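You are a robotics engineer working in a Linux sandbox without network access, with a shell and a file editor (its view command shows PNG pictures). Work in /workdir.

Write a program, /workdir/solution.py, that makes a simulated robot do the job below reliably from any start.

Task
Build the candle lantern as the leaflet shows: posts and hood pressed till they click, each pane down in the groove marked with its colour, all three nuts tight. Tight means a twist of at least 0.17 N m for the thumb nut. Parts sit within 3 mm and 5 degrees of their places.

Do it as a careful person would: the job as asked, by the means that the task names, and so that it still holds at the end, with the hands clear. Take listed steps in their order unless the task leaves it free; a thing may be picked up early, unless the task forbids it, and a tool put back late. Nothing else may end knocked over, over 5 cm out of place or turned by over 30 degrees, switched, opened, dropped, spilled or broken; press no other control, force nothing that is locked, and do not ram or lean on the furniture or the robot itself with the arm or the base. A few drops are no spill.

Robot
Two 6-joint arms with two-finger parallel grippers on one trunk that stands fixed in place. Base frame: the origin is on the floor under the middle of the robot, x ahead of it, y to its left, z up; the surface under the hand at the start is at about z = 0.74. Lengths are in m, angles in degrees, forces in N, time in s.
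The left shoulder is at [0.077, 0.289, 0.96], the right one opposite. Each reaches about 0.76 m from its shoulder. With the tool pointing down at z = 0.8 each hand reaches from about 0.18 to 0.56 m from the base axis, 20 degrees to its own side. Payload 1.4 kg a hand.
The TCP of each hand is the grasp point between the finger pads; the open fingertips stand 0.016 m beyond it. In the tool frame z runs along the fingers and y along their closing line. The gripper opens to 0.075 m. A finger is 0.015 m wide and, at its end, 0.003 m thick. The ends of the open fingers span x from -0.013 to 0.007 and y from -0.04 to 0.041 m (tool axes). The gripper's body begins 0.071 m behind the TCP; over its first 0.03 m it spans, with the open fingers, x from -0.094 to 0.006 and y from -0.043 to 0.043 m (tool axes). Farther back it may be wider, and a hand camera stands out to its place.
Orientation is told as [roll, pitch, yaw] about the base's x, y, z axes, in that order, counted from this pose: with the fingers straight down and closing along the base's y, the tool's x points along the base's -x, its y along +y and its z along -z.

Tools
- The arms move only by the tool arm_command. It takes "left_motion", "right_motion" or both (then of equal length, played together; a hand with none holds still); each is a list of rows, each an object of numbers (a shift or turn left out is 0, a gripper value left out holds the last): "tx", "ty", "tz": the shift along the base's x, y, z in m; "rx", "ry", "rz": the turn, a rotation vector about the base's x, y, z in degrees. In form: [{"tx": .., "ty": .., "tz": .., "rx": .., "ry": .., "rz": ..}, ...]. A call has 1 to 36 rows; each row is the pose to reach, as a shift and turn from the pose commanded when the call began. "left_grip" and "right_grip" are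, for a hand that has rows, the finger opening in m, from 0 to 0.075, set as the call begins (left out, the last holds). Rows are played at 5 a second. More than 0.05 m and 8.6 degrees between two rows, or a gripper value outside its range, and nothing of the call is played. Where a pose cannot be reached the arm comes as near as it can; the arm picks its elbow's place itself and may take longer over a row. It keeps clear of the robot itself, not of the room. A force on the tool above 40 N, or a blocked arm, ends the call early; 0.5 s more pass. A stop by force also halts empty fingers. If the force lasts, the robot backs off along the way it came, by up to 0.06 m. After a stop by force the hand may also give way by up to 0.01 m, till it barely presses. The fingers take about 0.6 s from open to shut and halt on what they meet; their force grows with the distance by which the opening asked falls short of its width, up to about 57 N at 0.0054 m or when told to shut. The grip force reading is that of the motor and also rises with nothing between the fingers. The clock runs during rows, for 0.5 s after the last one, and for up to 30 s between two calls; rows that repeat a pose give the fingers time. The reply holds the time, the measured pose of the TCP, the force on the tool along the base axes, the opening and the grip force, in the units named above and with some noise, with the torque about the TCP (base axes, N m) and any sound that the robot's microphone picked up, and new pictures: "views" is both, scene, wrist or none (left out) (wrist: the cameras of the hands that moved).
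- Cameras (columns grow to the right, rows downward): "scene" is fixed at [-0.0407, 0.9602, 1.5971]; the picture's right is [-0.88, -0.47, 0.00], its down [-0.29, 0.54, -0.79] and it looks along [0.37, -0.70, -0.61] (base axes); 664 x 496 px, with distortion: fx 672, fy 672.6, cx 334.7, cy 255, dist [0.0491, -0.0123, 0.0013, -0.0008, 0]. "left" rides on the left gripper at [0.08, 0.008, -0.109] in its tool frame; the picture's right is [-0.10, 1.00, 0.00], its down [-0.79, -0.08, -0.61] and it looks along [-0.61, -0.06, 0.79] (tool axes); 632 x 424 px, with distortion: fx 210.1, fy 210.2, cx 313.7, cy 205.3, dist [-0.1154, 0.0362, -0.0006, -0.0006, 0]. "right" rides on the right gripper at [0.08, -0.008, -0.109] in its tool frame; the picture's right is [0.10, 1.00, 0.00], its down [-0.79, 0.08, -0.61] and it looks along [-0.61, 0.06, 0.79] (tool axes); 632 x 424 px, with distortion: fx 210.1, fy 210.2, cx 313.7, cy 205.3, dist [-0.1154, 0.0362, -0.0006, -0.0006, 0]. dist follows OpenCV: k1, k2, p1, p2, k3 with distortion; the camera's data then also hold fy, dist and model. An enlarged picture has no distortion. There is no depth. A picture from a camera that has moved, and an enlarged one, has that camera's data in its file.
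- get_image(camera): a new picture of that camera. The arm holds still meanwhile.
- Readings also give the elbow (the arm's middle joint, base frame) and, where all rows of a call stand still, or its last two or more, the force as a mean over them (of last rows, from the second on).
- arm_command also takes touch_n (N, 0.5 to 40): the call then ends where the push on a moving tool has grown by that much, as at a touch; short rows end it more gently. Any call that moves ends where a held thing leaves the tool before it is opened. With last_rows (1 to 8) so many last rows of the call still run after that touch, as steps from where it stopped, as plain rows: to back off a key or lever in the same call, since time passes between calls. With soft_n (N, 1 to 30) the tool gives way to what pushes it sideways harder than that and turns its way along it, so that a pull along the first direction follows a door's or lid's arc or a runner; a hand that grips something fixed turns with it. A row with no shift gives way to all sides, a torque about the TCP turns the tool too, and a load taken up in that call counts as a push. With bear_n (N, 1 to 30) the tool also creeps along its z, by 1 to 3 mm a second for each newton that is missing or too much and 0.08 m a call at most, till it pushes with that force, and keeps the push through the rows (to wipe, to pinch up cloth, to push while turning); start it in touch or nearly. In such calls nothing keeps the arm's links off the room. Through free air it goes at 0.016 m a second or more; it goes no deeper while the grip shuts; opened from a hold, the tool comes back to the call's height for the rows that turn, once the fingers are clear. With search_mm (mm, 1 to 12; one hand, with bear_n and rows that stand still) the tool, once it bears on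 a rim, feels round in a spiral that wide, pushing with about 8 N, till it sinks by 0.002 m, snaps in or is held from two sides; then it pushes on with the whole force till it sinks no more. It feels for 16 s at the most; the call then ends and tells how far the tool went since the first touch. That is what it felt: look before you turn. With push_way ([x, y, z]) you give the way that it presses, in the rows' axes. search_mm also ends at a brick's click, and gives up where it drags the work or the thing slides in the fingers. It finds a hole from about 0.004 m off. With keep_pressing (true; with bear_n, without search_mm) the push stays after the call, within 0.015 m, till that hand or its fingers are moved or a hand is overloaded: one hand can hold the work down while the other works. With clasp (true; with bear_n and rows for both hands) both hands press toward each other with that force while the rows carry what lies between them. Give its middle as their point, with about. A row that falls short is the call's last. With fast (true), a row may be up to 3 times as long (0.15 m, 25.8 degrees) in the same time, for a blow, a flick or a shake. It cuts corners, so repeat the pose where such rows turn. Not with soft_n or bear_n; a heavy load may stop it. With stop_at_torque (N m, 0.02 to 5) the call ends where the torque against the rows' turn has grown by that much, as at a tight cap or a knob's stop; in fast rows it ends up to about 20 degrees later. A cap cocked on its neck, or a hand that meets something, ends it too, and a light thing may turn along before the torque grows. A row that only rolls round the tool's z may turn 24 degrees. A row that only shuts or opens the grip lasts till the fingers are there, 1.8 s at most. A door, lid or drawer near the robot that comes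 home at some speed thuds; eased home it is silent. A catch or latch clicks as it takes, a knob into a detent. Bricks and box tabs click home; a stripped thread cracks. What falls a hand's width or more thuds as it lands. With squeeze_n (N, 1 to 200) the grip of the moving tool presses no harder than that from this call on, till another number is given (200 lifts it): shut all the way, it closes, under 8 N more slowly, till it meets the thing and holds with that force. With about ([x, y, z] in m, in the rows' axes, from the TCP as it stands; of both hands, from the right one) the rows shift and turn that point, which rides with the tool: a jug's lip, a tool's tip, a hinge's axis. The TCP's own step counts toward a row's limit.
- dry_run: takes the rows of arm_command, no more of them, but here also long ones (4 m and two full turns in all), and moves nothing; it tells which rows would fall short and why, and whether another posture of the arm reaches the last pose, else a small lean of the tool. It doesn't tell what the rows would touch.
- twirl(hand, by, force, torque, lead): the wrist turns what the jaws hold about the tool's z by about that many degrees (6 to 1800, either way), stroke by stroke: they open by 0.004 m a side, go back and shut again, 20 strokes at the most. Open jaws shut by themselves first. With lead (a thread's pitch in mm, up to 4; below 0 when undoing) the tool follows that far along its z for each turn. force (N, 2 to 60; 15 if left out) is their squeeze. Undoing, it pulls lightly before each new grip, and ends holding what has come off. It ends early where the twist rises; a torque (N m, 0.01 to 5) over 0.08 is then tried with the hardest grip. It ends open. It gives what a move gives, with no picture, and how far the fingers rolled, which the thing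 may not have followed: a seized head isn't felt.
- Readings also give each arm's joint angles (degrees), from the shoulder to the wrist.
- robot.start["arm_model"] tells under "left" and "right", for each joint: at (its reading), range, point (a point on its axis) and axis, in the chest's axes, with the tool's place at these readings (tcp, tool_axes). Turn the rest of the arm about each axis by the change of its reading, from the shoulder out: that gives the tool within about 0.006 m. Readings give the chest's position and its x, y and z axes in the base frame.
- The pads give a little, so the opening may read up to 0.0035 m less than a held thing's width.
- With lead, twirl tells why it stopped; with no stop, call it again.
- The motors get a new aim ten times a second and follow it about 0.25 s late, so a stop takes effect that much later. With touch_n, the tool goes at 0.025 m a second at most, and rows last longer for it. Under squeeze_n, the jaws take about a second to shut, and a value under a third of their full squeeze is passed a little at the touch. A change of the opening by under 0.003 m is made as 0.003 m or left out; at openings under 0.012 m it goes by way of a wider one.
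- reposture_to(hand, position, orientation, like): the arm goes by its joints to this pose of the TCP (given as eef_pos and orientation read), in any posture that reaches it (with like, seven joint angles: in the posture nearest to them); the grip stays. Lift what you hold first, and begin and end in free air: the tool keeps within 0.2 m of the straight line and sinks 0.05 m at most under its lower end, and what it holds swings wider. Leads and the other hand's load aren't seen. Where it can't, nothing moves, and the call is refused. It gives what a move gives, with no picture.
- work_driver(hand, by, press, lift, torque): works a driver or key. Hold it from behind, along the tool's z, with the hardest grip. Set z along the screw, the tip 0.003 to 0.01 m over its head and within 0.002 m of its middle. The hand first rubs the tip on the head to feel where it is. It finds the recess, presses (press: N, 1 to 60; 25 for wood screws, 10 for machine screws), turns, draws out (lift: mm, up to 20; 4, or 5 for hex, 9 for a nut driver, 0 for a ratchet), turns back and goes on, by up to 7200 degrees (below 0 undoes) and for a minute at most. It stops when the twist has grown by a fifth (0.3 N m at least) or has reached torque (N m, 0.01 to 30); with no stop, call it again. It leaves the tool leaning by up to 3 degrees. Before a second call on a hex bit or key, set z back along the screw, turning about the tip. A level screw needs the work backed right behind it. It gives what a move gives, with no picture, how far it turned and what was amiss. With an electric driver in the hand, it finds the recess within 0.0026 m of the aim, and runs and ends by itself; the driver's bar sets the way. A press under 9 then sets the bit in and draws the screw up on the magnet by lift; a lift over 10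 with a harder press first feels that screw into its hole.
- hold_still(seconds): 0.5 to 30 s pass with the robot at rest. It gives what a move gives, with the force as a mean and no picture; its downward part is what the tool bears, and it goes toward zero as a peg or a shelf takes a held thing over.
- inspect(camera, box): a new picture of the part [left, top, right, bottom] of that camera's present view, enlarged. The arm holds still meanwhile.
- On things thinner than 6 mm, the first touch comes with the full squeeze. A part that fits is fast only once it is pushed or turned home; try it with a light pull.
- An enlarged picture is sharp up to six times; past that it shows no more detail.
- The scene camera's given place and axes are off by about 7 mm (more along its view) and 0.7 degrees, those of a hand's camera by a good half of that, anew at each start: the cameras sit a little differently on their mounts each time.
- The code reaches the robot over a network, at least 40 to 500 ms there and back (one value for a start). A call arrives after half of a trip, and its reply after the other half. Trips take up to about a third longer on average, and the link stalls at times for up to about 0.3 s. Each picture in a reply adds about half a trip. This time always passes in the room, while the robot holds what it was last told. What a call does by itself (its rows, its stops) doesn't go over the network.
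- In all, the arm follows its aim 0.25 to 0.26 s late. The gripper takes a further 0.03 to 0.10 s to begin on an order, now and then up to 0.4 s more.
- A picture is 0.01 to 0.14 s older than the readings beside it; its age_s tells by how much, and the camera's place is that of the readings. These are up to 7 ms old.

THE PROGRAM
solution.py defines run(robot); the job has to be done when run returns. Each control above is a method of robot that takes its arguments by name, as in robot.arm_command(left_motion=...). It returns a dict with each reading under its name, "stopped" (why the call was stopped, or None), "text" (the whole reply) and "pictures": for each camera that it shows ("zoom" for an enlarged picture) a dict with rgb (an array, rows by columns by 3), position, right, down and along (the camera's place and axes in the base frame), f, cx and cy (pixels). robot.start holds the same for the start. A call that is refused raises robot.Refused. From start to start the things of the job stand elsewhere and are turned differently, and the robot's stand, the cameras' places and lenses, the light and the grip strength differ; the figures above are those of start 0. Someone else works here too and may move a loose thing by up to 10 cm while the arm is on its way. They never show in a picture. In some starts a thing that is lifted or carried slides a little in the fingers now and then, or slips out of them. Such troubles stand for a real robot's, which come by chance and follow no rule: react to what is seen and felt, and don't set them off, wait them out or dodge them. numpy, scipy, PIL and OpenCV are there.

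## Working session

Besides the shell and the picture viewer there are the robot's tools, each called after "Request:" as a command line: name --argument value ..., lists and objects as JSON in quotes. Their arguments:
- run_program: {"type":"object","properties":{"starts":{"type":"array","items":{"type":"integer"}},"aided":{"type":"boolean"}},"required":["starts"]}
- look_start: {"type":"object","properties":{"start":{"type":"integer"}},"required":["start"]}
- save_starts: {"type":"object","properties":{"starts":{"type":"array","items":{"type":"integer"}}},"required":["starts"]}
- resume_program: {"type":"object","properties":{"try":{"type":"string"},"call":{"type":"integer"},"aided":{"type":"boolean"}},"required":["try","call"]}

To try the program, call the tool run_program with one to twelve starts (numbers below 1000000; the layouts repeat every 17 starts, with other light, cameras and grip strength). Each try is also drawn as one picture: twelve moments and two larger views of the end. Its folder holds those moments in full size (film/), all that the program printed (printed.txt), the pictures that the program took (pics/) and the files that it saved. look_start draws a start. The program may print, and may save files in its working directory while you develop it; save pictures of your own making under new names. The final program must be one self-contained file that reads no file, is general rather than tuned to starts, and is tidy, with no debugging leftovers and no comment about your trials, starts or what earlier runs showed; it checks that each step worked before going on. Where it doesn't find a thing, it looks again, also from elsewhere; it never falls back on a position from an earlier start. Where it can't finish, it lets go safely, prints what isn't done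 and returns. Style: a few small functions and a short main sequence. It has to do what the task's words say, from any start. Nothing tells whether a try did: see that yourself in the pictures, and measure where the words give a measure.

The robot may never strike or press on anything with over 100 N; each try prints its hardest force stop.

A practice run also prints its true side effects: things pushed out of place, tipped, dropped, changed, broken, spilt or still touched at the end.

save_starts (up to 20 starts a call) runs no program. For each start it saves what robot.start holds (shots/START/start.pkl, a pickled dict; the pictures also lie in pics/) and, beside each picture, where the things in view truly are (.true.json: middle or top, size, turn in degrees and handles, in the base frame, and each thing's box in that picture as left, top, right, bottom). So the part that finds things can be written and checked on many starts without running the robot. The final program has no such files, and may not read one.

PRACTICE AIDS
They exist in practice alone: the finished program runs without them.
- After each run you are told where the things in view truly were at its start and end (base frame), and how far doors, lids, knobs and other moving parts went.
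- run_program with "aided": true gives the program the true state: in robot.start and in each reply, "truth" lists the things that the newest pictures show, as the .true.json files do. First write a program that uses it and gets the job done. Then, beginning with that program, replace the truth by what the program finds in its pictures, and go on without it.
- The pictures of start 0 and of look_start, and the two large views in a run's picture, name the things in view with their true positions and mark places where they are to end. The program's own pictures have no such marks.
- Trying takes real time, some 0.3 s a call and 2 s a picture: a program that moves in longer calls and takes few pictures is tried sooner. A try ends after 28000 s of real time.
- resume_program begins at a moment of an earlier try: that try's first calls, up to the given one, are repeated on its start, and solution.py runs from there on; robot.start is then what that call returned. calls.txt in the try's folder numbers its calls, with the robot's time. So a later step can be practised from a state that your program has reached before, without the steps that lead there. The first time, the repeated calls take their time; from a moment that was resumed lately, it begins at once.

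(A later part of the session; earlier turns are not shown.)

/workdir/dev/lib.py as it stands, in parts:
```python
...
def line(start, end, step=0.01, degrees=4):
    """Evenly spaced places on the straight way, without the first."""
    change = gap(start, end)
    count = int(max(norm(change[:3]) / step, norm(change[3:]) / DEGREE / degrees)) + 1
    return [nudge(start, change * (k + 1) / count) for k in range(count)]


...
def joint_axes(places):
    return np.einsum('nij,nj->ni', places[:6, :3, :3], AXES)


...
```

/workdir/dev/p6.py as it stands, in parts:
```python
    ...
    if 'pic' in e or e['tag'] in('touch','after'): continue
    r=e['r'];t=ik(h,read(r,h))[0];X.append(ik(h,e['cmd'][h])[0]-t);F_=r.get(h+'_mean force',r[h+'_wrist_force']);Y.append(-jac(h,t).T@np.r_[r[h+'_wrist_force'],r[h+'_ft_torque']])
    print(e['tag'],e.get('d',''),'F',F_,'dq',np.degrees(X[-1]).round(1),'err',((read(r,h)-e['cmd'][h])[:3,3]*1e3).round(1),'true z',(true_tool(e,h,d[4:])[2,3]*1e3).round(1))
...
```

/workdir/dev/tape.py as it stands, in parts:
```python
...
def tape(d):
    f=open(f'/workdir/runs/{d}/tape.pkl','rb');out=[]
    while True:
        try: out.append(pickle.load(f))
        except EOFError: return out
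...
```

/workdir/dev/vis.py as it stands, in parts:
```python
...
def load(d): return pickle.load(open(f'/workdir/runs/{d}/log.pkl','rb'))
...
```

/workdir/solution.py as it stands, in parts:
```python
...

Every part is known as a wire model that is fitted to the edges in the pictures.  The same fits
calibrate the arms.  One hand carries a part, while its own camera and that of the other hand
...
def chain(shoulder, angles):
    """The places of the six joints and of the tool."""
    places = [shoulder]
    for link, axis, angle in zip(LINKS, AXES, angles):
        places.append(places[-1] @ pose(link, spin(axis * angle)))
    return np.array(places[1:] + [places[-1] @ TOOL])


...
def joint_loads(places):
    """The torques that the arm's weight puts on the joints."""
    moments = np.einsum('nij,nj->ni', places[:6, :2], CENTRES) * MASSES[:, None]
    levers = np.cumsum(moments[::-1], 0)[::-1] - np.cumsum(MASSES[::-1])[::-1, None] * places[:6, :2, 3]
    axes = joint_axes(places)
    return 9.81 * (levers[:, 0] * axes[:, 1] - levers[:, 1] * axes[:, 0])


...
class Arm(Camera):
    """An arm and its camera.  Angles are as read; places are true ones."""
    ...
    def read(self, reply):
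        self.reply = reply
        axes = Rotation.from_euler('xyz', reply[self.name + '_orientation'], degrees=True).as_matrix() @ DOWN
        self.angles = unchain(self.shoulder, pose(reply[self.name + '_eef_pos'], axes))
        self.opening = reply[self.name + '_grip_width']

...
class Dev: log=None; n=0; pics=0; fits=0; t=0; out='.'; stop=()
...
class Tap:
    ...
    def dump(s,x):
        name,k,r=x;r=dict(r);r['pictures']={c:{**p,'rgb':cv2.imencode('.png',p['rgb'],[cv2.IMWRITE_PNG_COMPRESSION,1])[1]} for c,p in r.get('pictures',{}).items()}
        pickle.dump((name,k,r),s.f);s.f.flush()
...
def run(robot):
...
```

```bash
cd /workdir; sed -n '/BASE WAY/,$p' runs/013_start9/log.txt | grep -v 'glide\|travel\|register' | cut -c1-150 | sed 's/ cpu[0-9]*//' | head -150
```

```text
[c122 243s] BASE WAY 0.17872452936910904 10 left [ 0.0056  0.0958  0.      0.      0.     -1.4085]
[c125 251s]   fit#77 grasp base left q=0.71 at [0.5203 0.0801 0.7404] d [0.8 0.5 0.4] [ 0.1 -0.2  0.2]
[c128 255s] grasped base 0.0053
[c131 257s]   fit#78 shift_base base left q=0.66 at [0.5108 0.0916 0.7517] d [-1.8  5.6 -3.7] [0.3 4.9 9.1]
[c133 262s]   fit#79 shift_base base left q=0.63 at [0.4518 0.0448 0.7512] d [ 7.6  3.  -4.2] [ 5.3  0.8 11.5]
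[c140 271s]   fit#80 set_up_base base left q=0.69 at [0.4544 0.0445 0.7401] d [ 6.4 -3.2  0.1] [ 0.  -0.1  9.6]
[c142 273s]   fit#81 read_colours base left q=0.67 at [0.4543 0.044  0.74  ] d [-0.2 -0.5  0. ] [ 0.  -0.  -0.1]
[c142 273s] votes [ 0.56 -0.56  0.56 -0.56  0.56 -0.56]
[c144 277s]   fit#82 read_colours pane rack left q=0.49 at [0.4572 0.34   0.7394] d [-0.4  0.  -0.6] [1.  0.2 0. ]
[c144 277s] votes [-0.6837  0.6591  0.502  -0.4458 -0.2153  0.6809]
[c146 280s]   fit#83 read_colours pane rack left q=0.47 at [0.4576 0.3392 0.7402] d [ 0.1 -0.8  0.2] [ 0.9  0.1 -0. ]
[c146 280s] votes [-1.1803  1.3068  1.1483 -0.4767 -0.3326  1.3617]
[c146 280s] CHECKPOINT 146 base
[c146 280s] PLAN cup inf 90
[c146 280s] aside cup [np.float64(0.89), np.float64(0.88), np.float64(0.88)] [ 0.4 -0.1]
[c149 290s]   fit#84 grasp cup right q=0.56 at [ 0.6652 -0.3797  0.741 ] d [0.1 1.2 1. ] [-0.1 -0.   0. ]
[c153 295s] grasped cup 0.0494
[c157 306s]   fit#85 set_down cup right q=0.64 at [ 0.404  -0.0965  0.7576] d [1.1 0.7 0.6] [ 0.  -0.2  0. ]
[c162 312s] WAY 5.490538774403972 left 26
[c165 325s]   fit#86 grasp cup left q=0.61 at [ 0.4039 -0.0956  0.7406] d [0.4 1.7 0.6] [-0.   0.1 -0. ]
[c170 331s] grasped cup 0.0494
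[c176 345s]   fit#89 measure cup left+right q=0.59 at [0.4523 0.0456 0.765 ] d [ 0.8  1.6 -0.8] [0.4 0.9 0. ]
[c176 345s]     off [-2.4 -0.6 17. ] [-0.5  1.4 -0.2]
[c179 347s]   fit#92 measure cup left+right q=0.59 at [0.4527 0.0467 0.7644] d [-0.4 -0.5  1.2] [0.1 0.7 0. ]
[c179 347s]     off [-2.8  0.5 16.4] [-0.4  1.2  0.2]
[c182 349s]   fit#95 measure cup left+right q=0.57 at [0.4575 0.0451 0.7619] d [ 0.1 -0.   0.2] [-0.4  0.1  0. ]
[c182 349s]     off [ 1.9  2.5 13.9] [-0.2 -0.7  0.4]
[c185 351s]   fit#98 measure cup left+right q=0.57 at [0.4545 0.0469 0.7608] d [-0.2 -0.3 -0.5] [ 0.1 -0.3  0. ]
[c185 351s]     off [-1.6  1.8 12.8] [ 0.1 -0.   0.3]
[c188 353s]   fit#101 measure cup left+right q=0.55 at [0.4543 0.0467 0.7565] d [-0.   0.1 -0.2] [ 0.6 -0.3 -0. ]
[c188 353s]     off [-1.6  1.5  8.5] [ 0.8  0.5 -0.1]
[c191 355s]   fit#104 measure cup left+right q=0.60 at [0.4555 0.0424 0.7625] d [-0.2 -0.8  0.3] [-0.4  0.2  0. ]
[c191 355s]     off [ 2.2 -0.8 14.5] [-0.3 -0.5 -0.4]
[c192 357s]     off [ 0.4 -1.   3.6] [-0.3  0.2 -0.1]
[c193 358s]     off [ 0.5 -0.3  3.4] [-0.3  0.2 -0. ]
[c194 360s]     off [ 0.2 -1.8  2.7] [-0.4  0.4 -0. ]
[c199 363s]   fit#107 measure cup left+right q=0.68 at [0.4545 0.0438 0.7509] d [ 0.9  1.2 -0.4] [ 0.2 -0.3 -0. ]
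[c199 363s]     off [ 0.5 -0.4  2.9] [-0.   0.1 -0.1]
[c199 363s] SEATED cup [-0.0004 -0.0005  0.0109]
[c199 363s] CHECKPOINT 199 cup
[c199 363s] PLAN candle 1.4735177405952347 26
[c199 363s] WAY 1.4735177405952347 left 26
[c202 376s]   fit#108 grasp candle left q=0.53 at [0.6299 0.4381 0.7385] d [-0.3  0.1 -1.5] [-0.1  0.2 -0.1]
[c207 382s] grasped candle 0.0386
[c213 399s]   fit#111 measure candle left+right q=0.72 at [0.4511 0.0467 0.7798] d [0.3 2.3 3.2] [-0.5 -0.5 -0. ]
[c213 399s]     off [-4.   0.4 29.8] [-0.2 -0.4 -0.1]
[c216 401s]   fit#114 measure candle left+right q=0.72 at [0.4488 0.0493 0.7693] d [-0.1 -0.8  0.1] [ 0.4 -0.1 -0.1]
[c216 401s]     off [-7.2  1.6 19.3] [ 0.5  0.9 -0.1]
[c219 403s]   fit#117 measure candle left+right q=0.72 at [0.4523 0.0443 0.7688] d [-0.4 -0.9  0. ] [0.1 0.2 0. ]
[c219 403s]     off [-1.8 -1.1 18.8] [-0.1  0.6  0. ]
[c222 405s]   fit#120 measure candle left+right q=0.72 at [0.4543 0.044  0.7697] d [-0.4 -0.5 -0. ] [-0.  -0.1 -0.1]
[c222 405s]     off [ 0.1 -0.5 19.7] [-0.1  0.3  0.2]
[c223 407s]     off [ 1.  -0.4 10.6] [ 0.  -0.1 -0.3]
[c224 409s]     off [ 1.7 -0.1  2.1] [-0.  -0.4 -0.2]
[c225 410s]     off [ 1.2 -0.2  1.8] [-0.1 -0.6 -0.2]
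[c230 413s]   fit#123 measure candle left+right q=0.80 at [0.4557 0.0438 0.7519] d [-0.3  0.2 -0.3] [ 0.4  1.  -0. ]
[c230 413s]     off [ 1.4 -0.1  1.9] [-0.1  0.4 -0.2]
[c230 413s] SEATED candle [ 0.0003 -0.0014  0.0119]
[c230 413s] CHECKPOINT 230 candle
[c230 413s] PLAN sleeve 0.4818314043508954 26
[c230 413s] WAY 0.4818314043508954 right 26
[c233 423s]   fit#124 grasp sleeve right q=0.60 at [ 0.4844 -0.2008  0.7563] d [ 0.  -1.8  0.3] [-0.   0.1  0. ]
[c236 428s] grasped sleeve 0.012
[c242 439s]   fit#127 measure sleeve left+right q=0.81 at [ 0.4783 -0.0276  0.8928] d [ 0.8  0.3 -0.5] [ 0.2 -0.2 -0. ]
[c242 439s]     off [  0.4  -2.2 136.8] [-0.1  0.7  0.1]
[c245 441s]   fit#130 measure sleeve left+right q=0.82 at [ 0.4779 -0.0279  0.8942] d [ 0.6 -0.2 -0.3] [ 0.1 -0.   0. ]
[c245 441s]     off [ -0.   -2.2 138.2] [-0.1  0.2 -0.1]
[c248 443s]   fit#133 measure sleeve left+right q=0.81 at [ 0.4769 -0.0279  0.892 ] d [ 0.2 -0.1  0.2] [-0.   0.1  0. ]
[c248 443s]     off [ -0.9  -1.6 136. ] [-0.   0.2 -0. ]
[c251 445s]   fit#136 measure sleeve left+right q=0.82 at [ 0.4754 -0.0283  0.8918] d [-0.5 -0.3 -0. ] [-0. -0.  0.]
[c251 445s]     off [ -2.3  -1.2 135.8] [-0.   0.5 -0. ]
[c254 446s]   fit#139 measure sleeve left+right q=0.81 at [ 0.4774 -0.0263  0.8928] d [ 0.3  0.4 -0.1] [0.1 0.  0. ]
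[c254 446s]     off [  0.4  -0.5 136.8] [ 0. -0.  0.]
[c255 449s]     off [ -0.8  -0.2 126.5] [ 0.  -0.   0.1]
[c256 453s]     off [-0.4 -1.1  1.9] [ 0.1 -0.1 -0.4]
[c257 454s]     off [-1.1 -0.2 -0.2] [ 0.1  0.  -0.2]
[c262 458s]   fit#142 measure sleeve left+right q=0.69 at [ 0.4761 -0.0266  0.7554] d [ 0.3 -0.7 -0.8] [-0.1  0.1  0. ]
[c262 458s]     off [-0.8 -0.1 -0.6] [ 0.1  0.  -0.2]
[c262 458s] SEATED sleeve [-0.0378 -0.0639  0.0154]
[c262 458s] CHECKPOINT 262 sleeve
[c262 458s] PLAN sleeve 1.4968385009007192 42
[c262 458s] WAY 1.4968385009007192 right 42
[c265 467s]   fit#143 grasp sleeve right q=0.60 at [ 0.4828 -0.2361  0.756 ] d [-0.2 -1.1 -0. ] [-0.1  0.   0. ]
[c270 473s] grasped sleeve 0.012
[c276 486s]   fit#146 measure sleeve left+right q=0.73 at [0.5016 0.1014 0.8898] d [ 1.2  0.2 -0.6] [ 0.1 -0.2  0. ]
[c276 486s]     off [ -0.2   3.6 133.8] [0.  0.7 0.2]
[c279 488s]   fit#149 measure sleeve left+right q=0.70 at [0.4999 0.0996 0.8896] d [-0.3  1.1  0.5] [-0.  -0.1  0. ]
[c279 488s]     off [ -2.7   3.7 133.6] [-0.   1.1  0.2]
[c282 490s]   fit#152 measure sleeve left+right q=0.72 at [0.5048 0.0991 0.8944] d [-0.  -0.2  0.2] [ 0.1 -0.1  0. ]
[c282 490s]     off [  0.3  -0.3 138.4] [-0.1 -0.3 -0.2]
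[c283 492s]     off [ -0.8   0.4 129.2] [-0.1 -0.3 -0.1]
[c284 497s]     off [-0.   0.4  1.2] [-0.2 -0.5  0.1]
[c285 498s]     off [-0.6 -0.4 -0.7] [-0.2 -0.4 -0. ]
[c290 502s]   fit#155 measure sleeve left+right q=0.73 at [0.5048 0.099  0.7554] d [-0.4  0.1 -0.9] [-0.8  0.5 -0. ]
[c290 502s]     off [ 0.2 -0.3 -0.6] [-0.3  0.1  0.1]
[c290 502s] SEATED sleeve [ 0.0742 -0.0003  0.0154]
[c290 502s] CHECKPOINT 290 sleeve
[c290 502s] PLAN sleeve 0.4243142358780996 26
[c290 502s] WAY 0.4243142358780996 right 26
[c293 513s]   fit#156 grasp sleeve right q=0.65 at [ 0.4809 -0.2723  0.7564] d [-0.7 -1.4  0.4] [-0.1 -0.  -0. ]
[c296 517s] grasped sleeve 0.012
[c302 530s]   fit#159 measure sleeve left+right q=0.73 at [0.3807 0.0594 0.8922] d [1.1 0.8 0. ] [ 0.2 -0.2  0. ]
[c302 530s]     off [ -1.8   0.4 136.2] [-0.   0.7  0.2]
[c305 531s]   fit#162 measure sleeve left+right q=0.74 at [0.3827 0.0612 0.8969] d [-0.4  0.1 -0.3] [0.1 0.1 0. ]
[c305 531s]     off [  0.9   0.1 140.9] [ 0.1 -0.3  0. ]
[c308 533s]   fit#165 measure sleeve left+right q=0.75 at [0.3831 0.0613 0.896 ] d [-0.7  0.8  0.6] [-0.2 -0.1 -0. ]
[c308 533s]     off [  1.3  -0.1 140. ] [-0.1 -0.2 -0.2]
[c311 535s]   fit#168 measure sleeve left+right q=0.76 at [0.3827 0.0611 0.8953] d [ 0.9 -0.6 -0.2] [0.2 0.  0. ]
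[c311 535s]     off [  0.8   0.  139.3] [ 0.  -0.2 -0.1]
[c312 538s]     off [  0.1  -0.1 122.4] [0.3 0.  0.1]
[c313 542s]     off [-0.3  0.5 -0.3] [ 0.  -0.1  0.1]
[c314 543s]     off [-0.9 -1.3 -0.5] [ 0.1  0.  -0.2]
[c319 547s]   fit#171 measure sleeve left+right q=0.57 at [0.3816 0.0599 0.7551] d [-1.1  0.7 -1.3] [-0.1 -0.   0. ]
[c319 547s]     off [-0.8  0.1 -0.9] [-0.   0.1 -0.1]
[c319 547s] SEATED sleeve [-0.0378  0.0642  0.0151]
[c319 547s] CHECKPOINT 319 sleeve
[c319 547s] PLAN post 0.7976955065847507 34
[c319 547s] WAY 0.7976955065847507 right 34
[c322 556s]   fit#172 grasp post right q=0.70 at [ 0.4891 -0.0934  0.7472] d [ 0.7 -2.3  0.2] [-0.1 -0.2 -0. ]
[c325 560s] grasped post 0.0118
[c331 571s]   fit#175 measure post left+right q=0.76 at [0.5237 0.0245 0.7625] d [ 0.8 -0.2 -1.7] [-0.1  0.3  0. ]
[c331 571s]     off [-4.7 -1.8 15.5] [0.3 0.8 0. ]
[c334 573s]   fit#178 measure post left+right q=0.76 at [0.5247 0.0259 0.7632] d [-0.1  0.5  1.1] [ 0.1 -0.1  0. ]
[c334 573s]     off [-3.1 -1.1 16.2] [0.2 0.5 0. ]
[c337 574s]   fit#181 measure post left+right q=0.77 at [0.528  0.0285 0.7636] d [0.2 0.2 0.2] [ 0. -0.  0.]
[c337 574s]     off [ 1.1 -0.7 16.6] [ 0.1 -0.3 -0.3]
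[c340 576s]   fit#184 measure post left+right q=0.74 at [0.523  0.0247 0.7597] d [ 0.5 -0.5 -0.1] [-0.1 -0.1  0. ]
[c340 576s]     off [-5.2 -1.2 12.7] [-0.1  0.9 -0.1]
[c343 578s]   fit#187 measure post left+right q=0.75 at [0.5265 0.0271 0.7601] d [-0.1  0.4  0.2] [-0. -0. -0.]
[c343 578s]     off [-1.  -1.1 13.1] [-0.1  0.2 -0.1]
[c346 580s]   fit#190 measure post left+right q=0.74 at [0.5274 0.028  0.7565] d [ 0.4 -0.7 -0.6] [-0.1  0.   0. ]
[c346 580s]     off [ 0.4 -0.8  9.5] [-0.1 -0.2  0.1]
[c347 582s]     off [-0.4 -0.1  3.1] [ 0.1 -0.1 -0.1]
[c348 583s]     off [0.1 0.1 0.6] [ 0.  -0.1 -0.1]
[c350 587s]    TEXT ['heard: snap']
[c351 590s]    TEXT ['stops so far: 1', 'stopped in row 9 (right hand): the arm was blocked; the commanded pose is now the measured one']
[c352 590s]    TEXT ['stops so far: 1']
[c352 590s] Traceback (most recent call last):
  File "solution.py", line 1772, in run
    build(cell)
    ~~~~~^^^^^^
  File "solution.py", line 1678, in build
    install(cell, part_for(cell, kind, seat), seat)
    ~~~~~~~^^^^^^^^^^^^^^^^^^^^^^^^^^^^^^^^^^^^^^^^
  File "solution.py", line 1671, in install
    insert(cell, thing, way)
    ~~~~~~^^^^^^^^^^^^^^^^^^
  File "solution.py", line 1592, in insert
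    push_home(cell, thing, seat)
    ~~~~~~~~~^^^^^^^^^^^^^^^^^^^
```

View /workdir/runs/013_start9/film.png

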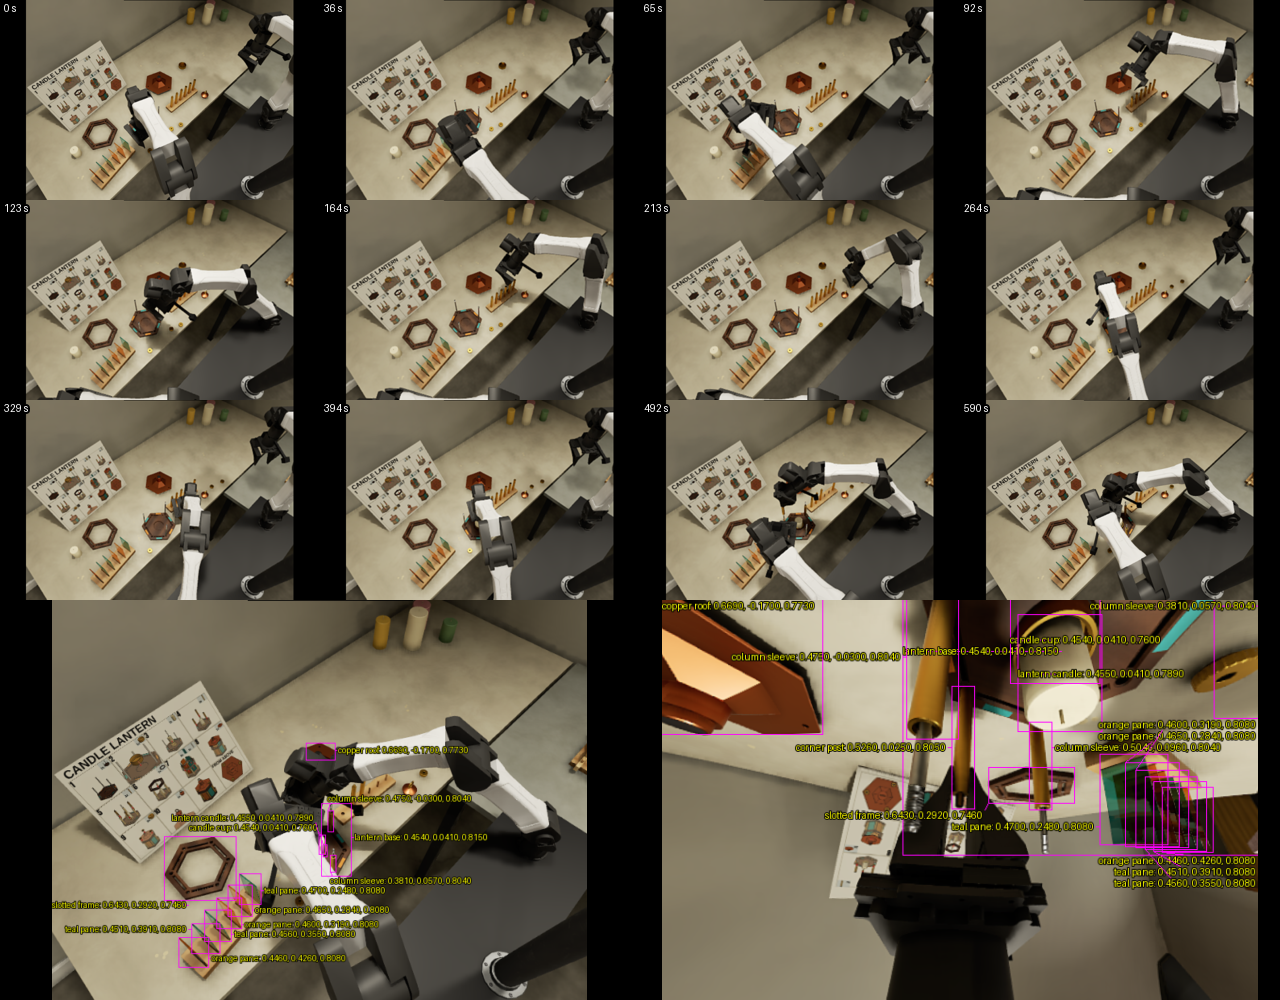

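```bash
cd /workdir; sed -n '/WAY 5.49/,$p' runs/013_start9/log.txt | grep 'glide\|travel\|SEATED' | cut -c1-170 | sed 's/ cpu[0-9]*//;s/     glide//' | head -90
```

```text
[c162 312s] travel right cost 0.00 rows 18 of 1
[c163 318s] right miss [-0.48 -0.12  0.75 -0.39  0.07  0.32] lead [-1. -1. -1.  1. -1.  1.] mm [2.9 1.2 2.5]
[c163 318s] travel left cost 0.09 rows 27 of 5
[c164 325s] left miss [ 0.1   0.39 -0.88  0.19  0.12 -0.08] lead [-1.  1.  1. -1.  1.  1.] mm [-2.5  1.8 -0.6]
[c166 327s] left miss [ 0.19  0.14 -0.59  0.4  -0.07 -0.17] lead [ 0.5  1.   1.  -1.   0.6 -0.5] mm [-3.2 -1.1 -0.9]
[c167 328s] left miss [ 0.18 -0.11 -0.17 -0.12 -0.08 -0.13] lead [ 1.  1.  1. -1.  0. -1.] mm [-3.4 -0.6 -1.5]
[c168 329s] left miss [ 0.08  0.02  0.39 -0.07  0.36  0.01] lead [ 1.   0.  -0.5 -1.  -0.7 -1. ] mm [-1.2 -3.9  2.2]
[c169 330s] left miss [-0.15  0.02 -0.31  0.63  0.1   0.12] lead [ 1.   0.2  1.  -1.   1.  -0.9] mm [ 0.2 -1.1 -0.3]
[c172 334s] left miss [-0.1  -0.5   0.33 -0.53  0.02 -0.03] lead [-0.2 -1.  -1.   1.  -0.  -0.5] mm [-0.2  2.1 -3.7]
[c172 334s] travel left cost 0.54 rows 27 of 7
[c173 341s] left miss [ 0.14 -0.03  0.1  -0.64  0.11 -0.06] lead [-0.9  1.   1.  -1.  -0.2  0.7] mm [-2.7 -0.6 -0.1]
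[c173 341s] travel right cost 0.00 rows 19 of 1
[c174 345s] right miss [ 0.64 -0.13 -0.34  0.56  0.13 -0.5 ] lead [ 1.  1.  1. -1.  1.  1.] mm [ 3.5 -4.5 -1.9]
[c177 347s] left miss [-0.07 -0.03  0.14 -0.72 -0.13 -0.05] lead [-1. -1.  1. -1.  1.  1.] mm [-1.1  2.5 -0.8]
[c180 349s] left miss [-0.06  0.11 -0.02  0.41 -0.25 -0.08] lead [-1.   0.9  1.  -1.   1.  -0.1] mm [2.7 0.6 1.7]
[c183 351s] left miss [-0.17 -0.04 -0.17 -0.05  0.12  0.02] lead [-1.   0.5 -1.   1.   1.  -1. ] mm [ 0.3  2.7 -0.7]
[c186 353s] left miss [ 0.01 -0.29 -0.14  0.09  0.06  0.33] lead [-1.   1.  -1.   0.7 -0.6 -1. ] mm [-0.   2.  -2.3]
[c189 355s] left miss [-0.04  0.36  0.22 -0.18  0.14  0.3 ] lead [ 1.  -1.  -1.   0.3 -1.   1. ] mm [ 1.1 -1.3  3.2]
[c192 357s] left miss [ 0.08  0.08  0.56 -0.92  0.19 -0.07] lead [-0.4  1.   1.  -1.   1.   1. ] mm [-0.2 -1.   2.6]
[c193 358s] left miss [-0.06  0.41  0.75 -1.44  0.21 -0.04] lead [ 0.6  1.   1.  -1.   1.   0.1] mm [ 0.4 -0.5  5.4]
[c197 363s] left miss [ 0.03  0.48  0.35 -0.11 -0.06 -0.06] lead [ 0.7 -1.  -1.   1.   0.   0.1] mm [ 2.  -2.1  4.9]
[c199 363s] SEATED cup [-0.0004 -0.0005  0.0109]
[c199 363s] travel right cost 0.00 rows 19 of 1
[c200 368s] right miss [-0.15  0.28 -0.38  0.1  -0.35 -0.11] lead [-1. -1. -1.  1. -1. -1.] mm [ 0.7  2.3 -0.6]
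[c200 368s] travel left cost 0.39 rows 30 of 7
[c201 376s] left miss [-0.11 -0.25  0.49 -0.29 -0.04 -0.13] lead [ 1.   1.  -1.  -1.   0.8  0.6] mm [0.  0.9 0.4]
[c203 377s] left miss [-0.02  0.64 -0.26  0.39  0.15 -0.05] lead [ 0.1  0.6  1.  -1.  -0.3 -1. ] mm [2.  1.1 5.8]
[c204 379s] left miss [ 0.08 -0.15  0.01  0.49 -0.08 -0.03] lead [-0.2  1.   1.  -1.   1.  -1. ] mm [ 1.9  0.2 -0.3]
[c205 380s] left miss [-0.07 -0.05  0.33 -0.46 -0.08 -0.08] lead [ 0.7 -0.3  1.   1.   0.2 -1. ] mm [-0.8  0.9  0.9]
[c206 381s] left miss [ 0.07  0.03 -0.27  0.42  0.03  0.03] lead [-0.1 -0.7  1.  -1.  -0.6 -1. ] mm [ 0.5 -0.1 -1.2]
[c209 385s] left miss [-0.06 -1.18  1.78 -0.98  0.02 -0.1 ] lead [ 0.4  0.7 -1.   1.   0.2  0.1] mm [-0.2  0.9 -3.5]
[c209 385s] travel left cost 0.57 rows 35 of 8
[c210 394s] left miss [ 0.26  0.39 -0.5  -0.17 -0.04 -0.18] lead [-1.   1.   1.  -1.  -0.2  0.6] mm [-3.4 -0.2  0.7]
[c210 394s] travel right cost 0.00 rows 19 of 1
[c211 399s] right miss [ 0.02  0.4  -0.31  0.08  0.27 -0.02] lead [ 1.  1.  1. -1.  1.  1.] mm [-0.2 -2.   1. ]
[c214 401s] left miss [-0.06  0.19 -1.39  0.25  0.04  0.19] lead [-0.8  1.  -1.   1.   1.   0.9] mm [-4.8  5.  -4.8]
[c217 403s] left miss [-0.05 -0.16 -0.04 -0.22  0.15 -0.1 ] lead [ 1.  1. -1. -1. -1.  1.] mm [-1.3  0.6 -1.3]
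[c220 405s] left miss [-0.06 -0.53  0.52 -0.28  0.   -0.25] lead [ 1. -1.  1. -1.  0. -1.] mm [ 0.6 -0.1 -2.2]
[c223 407s] left miss [ 0.01  0.02  0.24 -0.16  0.06  0.26] lead [ 1.   1.   1.  -1.  -0.1 -1. ] mm [ 0.6 -0.8  1.6]
[c224 409s] left miss [-0.02  0.44  0.1  -0.13  0.03  0.14] lead [ 1.   1.   1.  -1.   0.6  1. ] mm [ 1.1 -0.6  4.1]
[c228 413s] left miss [ 0.08  0.59 -0.18  0.71 -0.04  0.2 ] lead [ 0.4 -1.  -1.   1.  -0.6 -0.5] mm [ 2.1 -2.1  4.1]
[c230 413s] SEATED candle [ 0.0003 -0.0014  0.0119]
[c230 413s] travel left cost 0.11 rows 22 of 5
[c231 420s] left miss [ 0.23  0.22  0.54 -0.18 -0.22 -0.18] lead [ 1. -1.  1.  1. -1. -1.] mm [ 1.7 -0.2  2.9]
[c231 420s] travel right cost 0.00 rows 13 of 1
[c232 423s] right miss [ 0.41 -0.21 -0.02  0.83 -0.53 -0.37] lead [-1.  1. -1. -1. -1. -1.] mm [ 3.5 -1.2 -0.5]
[c234 425s] right miss [-0.07 -0.31  0.39 -0.04 -0.08  0.14] lead [ 1.  1.  1. -1. -1. -1.] mm [ 1.5  0.4 -0. ]
[c235 426s] right miss [-0.05 -0.06 -0.01 -0.14  0.12  0.07] lead [ 0.4  1.   1.  -1.  -1.   0.4] mm [-0.7 -0.4 -0.4]
[c238 430s] right miss [ 0.01  0.06 -0.35  0.    0.07  0.1 ] lead [-0.2 -1.  -1.   1.  -0.2 -0. ] mm [-1.6 -0.6 -1.6]
[c238 430s] travel right cost 0.27 rows 18 of 9
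[c239 435s] right miss [ 0.04 -1.31  1.19 -0.77  0.05 -0.3 ] lead [ 1. -1.  1. -1.  1.  1.] mm [ 1.9 -0.9 -5.7]
[c239 435s] travel left cost 0.00 rows 17 of 1
[c240 439s] left miss [-0.24  0.41 -0.27 -0.2   0.79  0.19] lead [-1. -1.  1. -1. -1.  1.] mm [-1.5  1.7  0.1]
[c243 441s] right miss [ 0.02 -0.17 -0.18  0.15  0.09 -0.07] lead [ 1.  -1.   1.  -1.   0.9 -1. ] mm [ 0.8 -1.2 -2.6]
[c246 443s] right miss [ 0.06  0.11 -0.35  0.13 -0.08 -0.09] lead [ 1. -1.  1. -1.  1. -1.] mm [ 0.1 -1.6 -1.2]
[c249 445s] right miss [ 0.04 -0.1  -0.38  0.01 -0.06 -0.07] lead [ 1.  -0.3 -1.   1.   0.1 -1. ] mm [-0.2 -1.5 -3.2]
[c252 446s] right miss [-0.06  0.09  0.12 -0.08  0.03 -0.07] lead [ 1.  -1.   1.  -1.  -0.3 -1. ] mm [ 0.2 -0.6  1. ]
[c255 449s] right miss [-0.05  0.35 -0.4   0.18 -0.04 -0.05] lead [ 0.6 -1.   1.  -1.  -0.6 -1. ] mm [-0.6 -0.7  0.5]
[c256 453s] right miss [ 0.06  0.49 -0.01 -0.35  0.03  0.3 ] lead [ 0.4  1.   1.  -1.  -1.  -1. ] mm [ 0.1 -1.4  3.9]
[c260 458s] right miss [-0.02  0.75  0.11  0.14  0.09  0.02] lead [-0.3 -1.  -1.   1.   0.1  0.3] mm [1.8 1.2 6.7]
[c262 458s] SEATED sleeve [-0.0378 -0.0639  0.0154]
[c262 458s] travel left cost 0.00 rows 17 of 1
[c263 463s] left miss [ 0.31 -0.21  0.21  0.43 -0.77 -0.45] lead [ 1.  1. -1.  1.  1. -1.] mm [2.3 1.6 0.1]
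[c263 463s] travel right cost 0.15 rows 15 of 7
[c264 467s] right miss [ 0.02  0.26  0.68 -0.67 -0.01  0.25] lead [-0.9  1.   1.  -1.  -1.  -1. ] mm [1.2 0.9 4.8]
[c266 469s] right miss [-0.06 -0.22  0.21  0.09  0.02  0.02] lead [-0.9  1.   1.  -1.  -1.   0.9] mm [0.9 1.5 0. ]
[c267 470s] right miss [-0.03  0.26 -0.22 -0.09  0.05  0.09] lead [-1.   1.   1.  -1.  -0.8  1. ] mm [-1.3  0.8  0.6]
[c268 471s] right miss [ 0.16 -0.14  0.14  0.38 -0.05 -0.03] lead [-1.   1.  -0.9 -1.  -0.3  1. ] mm [ 2.  -0.3  0.8]
[c269 472s] right miss [-0.14 -0.07  0.05 -0.23  0.1  -0.03] lead [ 0.6 -0.2  0.4  1.  -0.8  0.7] mm [-0.7  0.3 -0.8]
[c272 475s] right miss [ 0.2  -0.22 -0.05  0.07 -0.25 -0.09] lead [-0.1 -1.  -1.   1.  -0.4  0.1] mm [-0.1 -1.6 -2. ]
[c272 475s] travel right cost 0.27 rows 24 of 9
[c273 482s] right miss [-0.38 -0.61 -0.34  0.14  0.06  0.14] lead [ 1. -1.  1. -1.  1.  1.] mm [-2.8  2.9 -8.5]
[c273 482s] travel left cost 0.00 rows 17 of 1
[c274 486s] left miss [-0.01 -0.06  0.71 -0.28 -0.29  0.22] lead [-1. -1.  1. -1. -1. -1.] mm [2.5 1.8 3. ]
[c277 488s] right miss [-0.14 -0.55 -0.14 -0.42  0.07 -0.01] lead [-1.  -1.   1.  -0.4  1.   1. ] mm [-2.9  0.6 -7.8]
[c280 490s] right miss [ 0.05  0.18 -0.07  0.15  0.18  0.07] lead [-1. -1.  1. -1.  1.  1.] mm [0.1 0.1 1.2]
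[c283 492s] right miss [-0.02  0.85 -0.88  0.42  0.18  0.04] lead [-0.4 -1.   1.  -1.   1.   1. ] mm [-1.3 -0.6  3.2]
[c284 497s] right miss [-0.01  0.8  -1.07  0.75  0.02 -0.11] lead [-0.4  1.   1.  -1.   1.   1. ] mm [-1.  -0.2  3.1]
[c288 502s] right miss [ 0.03  0.8  -0.44  0.76 -0.02  0.03] lead [-0.2 -1.  -1.   1.   0.  -0. ] mm [1.4 1.2 6.5]
[c290 502s] SEATED sleeve [ 0.0742 -0.0003  0.0154]
[c290 502s] travel left cost 0.00 rows 17 of 1
[c291 507s] left miss [ 0.38 -0.74  0.71 -0.16  0.21 -0.02] lead [ 1.  1. -1.  1.  1.  1.] mm [ 4.3 -0.6 -0.3]
[c291 507s] travel right cost 0.15 rows 21 of 7
[c292 513s] right miss [ 0.05  0.81 -0.82  0.42 -0.15  0.06] lead [-1.  1.  1. -1. -1. -1.] mm [-1.9  0.5  1.9]
[c294 514s] right miss [-0.02  0.29  0.22 -0.15  0.06 -0.1 ] lead [-1.   1.   1.  -1.  -1.   0.9] mm [1.  0.7 3.2]
[c295 516s] right miss [ 0.05  0.02  0.03  0.11 -0.04 -0.07] lead [-1.   1.   1.  -1.  -0.4 -0.1] mm [0.6 0.2 0.7]
[c298 519s] right miss [-0.04 -0.25  0.28 -0.44 -0.04  0.02] lead [-0.3 -1.  -1.   1.   0.2  0.2] mm [-0.5  0.7 -1.1]
[c298 519s] travel right cost 0.27 rows 24 of 9
[c299 526s] right miss [-0.09 -0.38 -0.64  0.11 -0.12 -0.09] lead [ 1. -1.  1. -1.  1.  1.] mm [-1.5 -0.8 -6.8]
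[c299 526s] travel left cost 0.00 rows 15 of 1
```

```bash
cd /workdir; cat > dev/replay.py <<'E'
"""replay(run): run that run's own solution against its tape; hooks may be set on the namespace"""
import pickle,cv2,os,sys,numpy as np
class Replay:
    class Refused(Exception): pass
    def __init__(s,d):
        s.f=open(f'/workdir/runs/{d}/tape.pkl','rb');s.start=s.next()[2]
    def next(s):
        n,k,r=pickle.load(s.f)
        for p in r.get('pictures',{}).values(): p['rgb']=cv2.imdecode(p['rgb'],1)
        return n,k,r
    def __getattr__(s,name):
        if name.startswith('__'): raise AttributeError(name)
        def call(**k):
            n,kk,r=s.next();assert n==name,(n,name);return r
        return call
def replay(d,hook=None):
    os.makedirs('/workdir/tmp/rp',exist_ok=True);os.chdir('/workdir/tmp/rp')
    import types;m=types.ModuleType('sol');sys.modules['sol']=m
    exec(compile(open(f'/workdir/runs/{d}/solution.py').read(),'sol','exec'),m.__dict__)
    m.Tap.dump=lambda s,x:None
    if hook: hook(m)
    m.run(Replay(d));return m
E
cat > dev/j1.py <<'E'
from replay import *
out=[]
def hook(m):
    play=m.Arm.play
    def p(s,aims,opening=None):
        a0,q0=s.aim.copy(),s.angles.copy();who=sys._getframe(1).f_code.co_name,sys._getframe(2).f_code.co_name,sys._getframe(3).f_code.co_name
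        r=play(s,aims,opening)
        out.append(dict(arm=s.name,n=m.Dev.n,who=who,aim0=a0,q0=q0,aims=np.array(aims),q=s.angles.copy(),load=m.joint_loads(m.chain(s.shoulder,s.angles)),held=s.children[0].kind.name if s.children else ''))
        return r
    m.Arm.play=p
d=sys.argv[1];replay(d,hook);pickle.dump(out,open(f'/workdir/tmp/j_{d}.pkl','wb'));print(len(out))
E
cd dev; (python3 j1.py 013_start9 & python3 j1.py 013_start5; wait) 2>&1 | tail -3; python3 -c "import matplotlib; print(matplotlib.__version__)"
```

```text
sol.Trouble: stopped in row 9 (right hand): the arm was blocked; the commanded pose is now the measured one

195Traceback (most recent call last):
  File "<string>", line 1, in <module>
    import matplotlib; print(matplotlib.__version__)
    ^^^^^^^^^^^^^^^^^
ModuleNotFoundError: No module named 'matplotlib'
```

```bash
cd /workdir; ls tmp/j_*; cat > dev/j2.py <<'E'
import pickle,numpy as np,cv2,sys
D=np.pi/180
R=[r for r in pickle.load(open(f'/workdir/tmp/j_{sys.argv[1]}.pkl','rb')) if r['who'][0]=='glide' and 'push_home' not in r['who']]
W,H=330,250
im=np.full((4*H,6*W,3),255,'u1')
for a,arm in enumerate(('left','right')):
  S=[r for r in R if r['arm']==arm]
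  for j in range(6):
    lag=np.array([(r['aims'][-1]-r['q'])[j] for r in S])/D
    # direction of last travel
    mv=[]
    for r in S:
        A=np.r_[[r['aim0']],r['aims']][:,j]/D;d=0
        for k in range(len(A)-2,-1,-1):
            if abs(A[-1]-A[k])>1.5: d=A[-1]-A[k];break
        mv.append(d)
    mv=np.array(mv)
    for row,x in enumerate((np.array([r['q'][j] for r in S])/D,np.array([r['load'][j] for r in S]))):
        y0=(2*a+row)*H;x0=j*W
        cv2.rectangle(im,(x0,y0),(x0+W-1,y0+H-1),(0,0,0))
        for g in (-1,0,1,2): cv2.line(im,(x0,int(y0+H*.6-g*55)),(x0+W,int(y0+H*.6-g*55)),(200,200,200) if g else (100,100,100))
        xs=(x-x.min())/(np.ptp(x)+1e-9)*(W-20)+10
        for u,v,m,r in zip(xs,lag,mv,S): cv2.circle(im,(int(x0+u),int(y0+H*.6-v*55)),2 if not r['held'] else 3,(0,0,255) if m>0 else (255,0,0) if m<0 else (0,170,0),-1 if not r['held'] else 1)
        cv2.putText(im,f'{arm} j{j+1} {("angle","load")[row]} {x.min():.1f}..{x.max():.1f}',(x0+5,y0+15),0,.45,(0,0,0))
cv2.imwrite('/workdir/tmp/a.png',im)
E
cd dev; python3 j2.py 013_start9
```

```text
tmp/j_013_start5.pkl
tmp/j_013_start9.pkl
```

View /workdir/tmp/a.png

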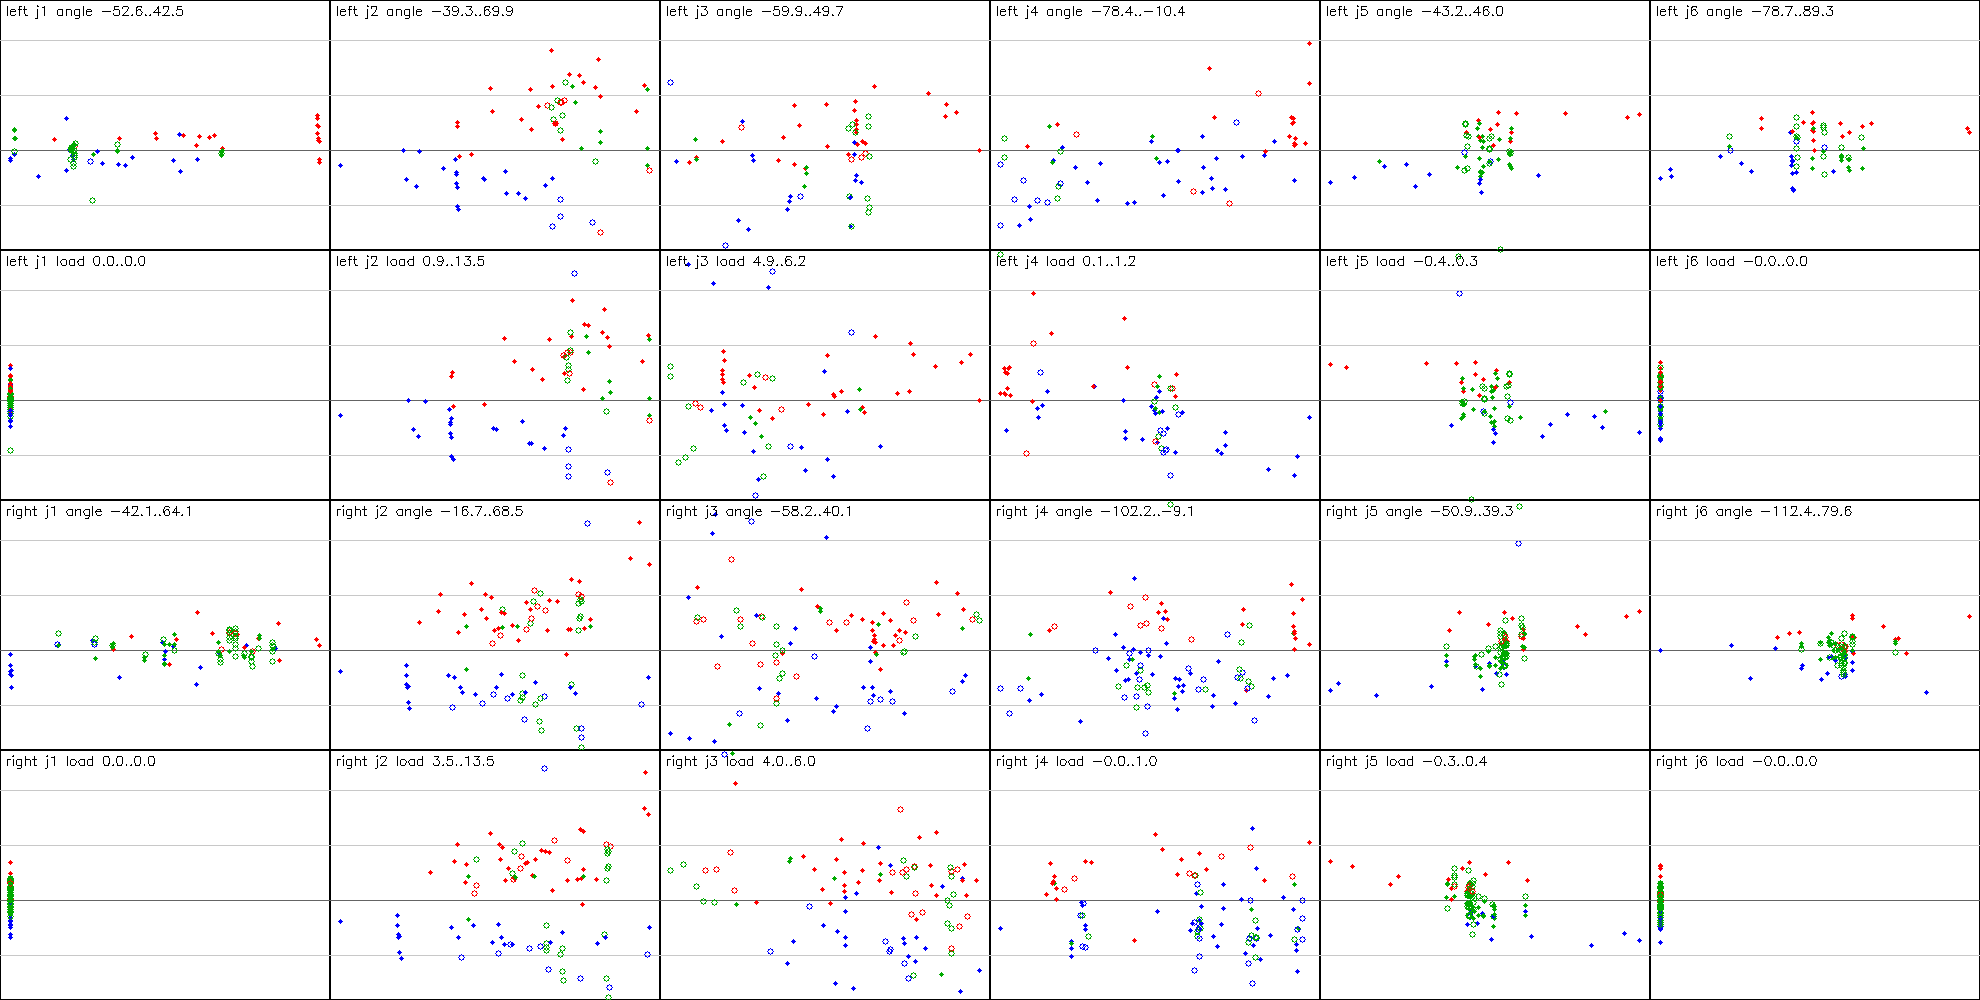

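```bash
cd /workdir/dev; cat > j1.py <<'E'
from replay import *
out=[]
def hook(m):
    play=m.Arm.play
    def p(s,aims,opening=None):
        a0,q0=s.aim.copy(),s.angles.copy();who=sys._getframe(1).f_code.co_name,sys._getframe(2).f_code.co_name,sys._getframe(3).f_code.co_name
        r=play(s,aims,opening)
        P=m.chain(s.shoulder,s.angles);ax=m.joint_axes(P);F=np.array(s.reply[s.name+'_wrist_force']);T=np.array(s.reply[s.name+'_ft_torque'])
        tau=np.cross(ax,P[-1,:3,3]-P[:6,:3,3])@F+ax@T
        out.append(dict(arm=s.name,n=m.Dev.n,who=who,aim0=a0,q0=q0,aims=np.array(aims),q=s.angles.copy(),tau=tau,F=F,T=T,load=m.joint_loads(P),held=s.children[0].kind.name if s.children else ''))
        return r
    m.Arm.play=p
d=sys.argv[1];replay(d,hook);pickle.dump(out,open(f'/workdir/tmp/j_{d}.pkl','wb'));print(len(out))
E
python3 j1.py 013_start9 2>&1 | tail -1; cat > j3.py <<'E'
import pickle,numpy as np,sys
np.set_printoptions(precision=2,suppress=True,linewidth=200)
D=np.pi/180;K=np.array([80,80,80,10,10,10])
R=[r for r in pickle.load(open(f'/workdir/tmp/j_{sys.argv[1]}.pkl','rb')) if r['who'][0]=='glide' and 'push_home' not in r['who']]
for arm in('left','right'):
    S=[r for r in R if r['arm']==arm]
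    L=np.array([r['aims'][-1]-r['q'] for r in S])/D;T=np.array([-r['tau']/K for r in S])/D
    print(arm,[np.polyfit(L[:,j],T[:,j],1) for j in range(6)],(L-T).std(0))
    for r,l,t in zip(S,L,T):
        if 'park' in r['who']: print(r['n'],l,t,(r['aims'][-2]-r['aims'][-3])/D)
E
python3 j3.py 013_start9
```

```text
195
left [array([ 0.49, -0.01]), array([ 0.32, -0.12]), array([0.69, 0.07]), array([-2. , -1.1]), array([0.49, 0.02]), array([ 0.71, -0.07])] [0.26 0.87 0.68 4.97 0.74 0.5 ]
3 [ 0.17 -0.68  0.46  0.58 -0.49 -0.21] [ 0.06  0.25  0.76  4.05  0.22 -0.11] [0. 0. 0. 0. 0. 0.]
40 [ 0.58 -0.45  0.32  0.49 -0.77 -0.72] [ 0.17  0.3   0.6   2.27  0.62 -0.21] [0. 0. 0. 0. 0. 0.]
72 [ 0.42 -1.09 -0.08  0.56 -0.31 -0.7 ] [ 0.14 -0.12  0.08  1.36  0.73 -0.28] [0. 0. 0. 0. 0. 0.]
78 [ 0.21 -0.17  0.38  0.21 -0.4  -0.27] [ 0.25  0.2   0.72  3.95  1.25 -0.61] [0. 0. 0. 0. 0. 0.]
93 [-0.23 -0.41  0.54  0.1  -0.16  0.32] [ 0.15  0.22  0.86  4.92  0.57 -0.24] [0. 0. 0. 0. 0. 0.]
147 [-0.17 -1.03  0.88 -0.56 -0.6  -0.18] [ 0.1   0.16  0.61  3.11  0.4  -0.23] [0. 0. 0. 0. 0. 0.]
231 [ 0.3  -0.61  0.72  0.07 -0.53 -0.42] [-0.04  0.05  0.23  1.52 -0.36 -0.09] [0. 0. 0. 0. 0. 0.]
263 [ 0.44  0.51 -0.56  0.59 -0.41 -0.74] [ 0.11 -0.17 -0.41 -1.45  0.54 -0.32] [0. 0. 0. 0. 0. 0.]
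291 [ 0.63 -0.11  0.14  0.12  0.22  0.33] [ 0.3  -0.09 -0.63 -3.77  1.76 -0.33] [0. 0. 0. 0. 0. 0.]
320 [ 0.15  0.43 -0.47  0.48 -0.38 -0.12] [ 0.25 -0.31 -0.75 -3.05  1.44 -0.56] [0. 0. 0. 0. 0. 0.]
right [array([0.27, 0.01]), array([ 0.17, -0.02]), array([0.35, 0.04]), array([-0.53,  0.  ]), array([0.34, 0.06]), array([ 0.38, -0.04])] [0.25 0.88 0.78 4.16 0.61 0.33]
4 [-0.38 -0.66 -0.68  0.31  0.15 -0.38] [ 0.01 -0.31 -0.37 -0.11  0.31 -0.28] [0. 0. 0. 0. 0. 0.]
69 [-0.38 -1.06  0.5   0.67 -0.22 -0.03] [-0.19  0.13  0.73  4.37 -0.88  0.01] [0. 0. 0. 0. 0. 0.]
75 [-0.29 -0.46  0.26  0.3  -0.24  0.23] [-0.06  0.05  0.53  3.63 -0.37  0.  ] [0. 0. 0. 0. 0. 0.]
81 [-0.08 -0.28  0.15  0.34 -0.05 -0.07] [-0.11  0.03  0.18  1.41 -0.67  0.19] [0. 0. 0. 0. 0. 0.]
123 [-0.46 -0.69 -0.21  0.2   0.31  0.57] [-0.07 -0.21 -0.22  0.39 -0.35  0.16] [0. 0. 0. 0. 0. 0.]
163 [-0.68 -0.96  0.05  0.02 -0.08  0.63] [ 0.05 -0.12  0.03  1.4  -0.11  0.2 ] [0. 0. 0. 0. 0. 0.]
200 [-0.44 -0.63 -0.83  0.44 -0.45 -0.23] [-0.14 -0.31 -0.22  0.85 -0.69 -0.02] [0. 0. 0. 0. 0. 0.]
```

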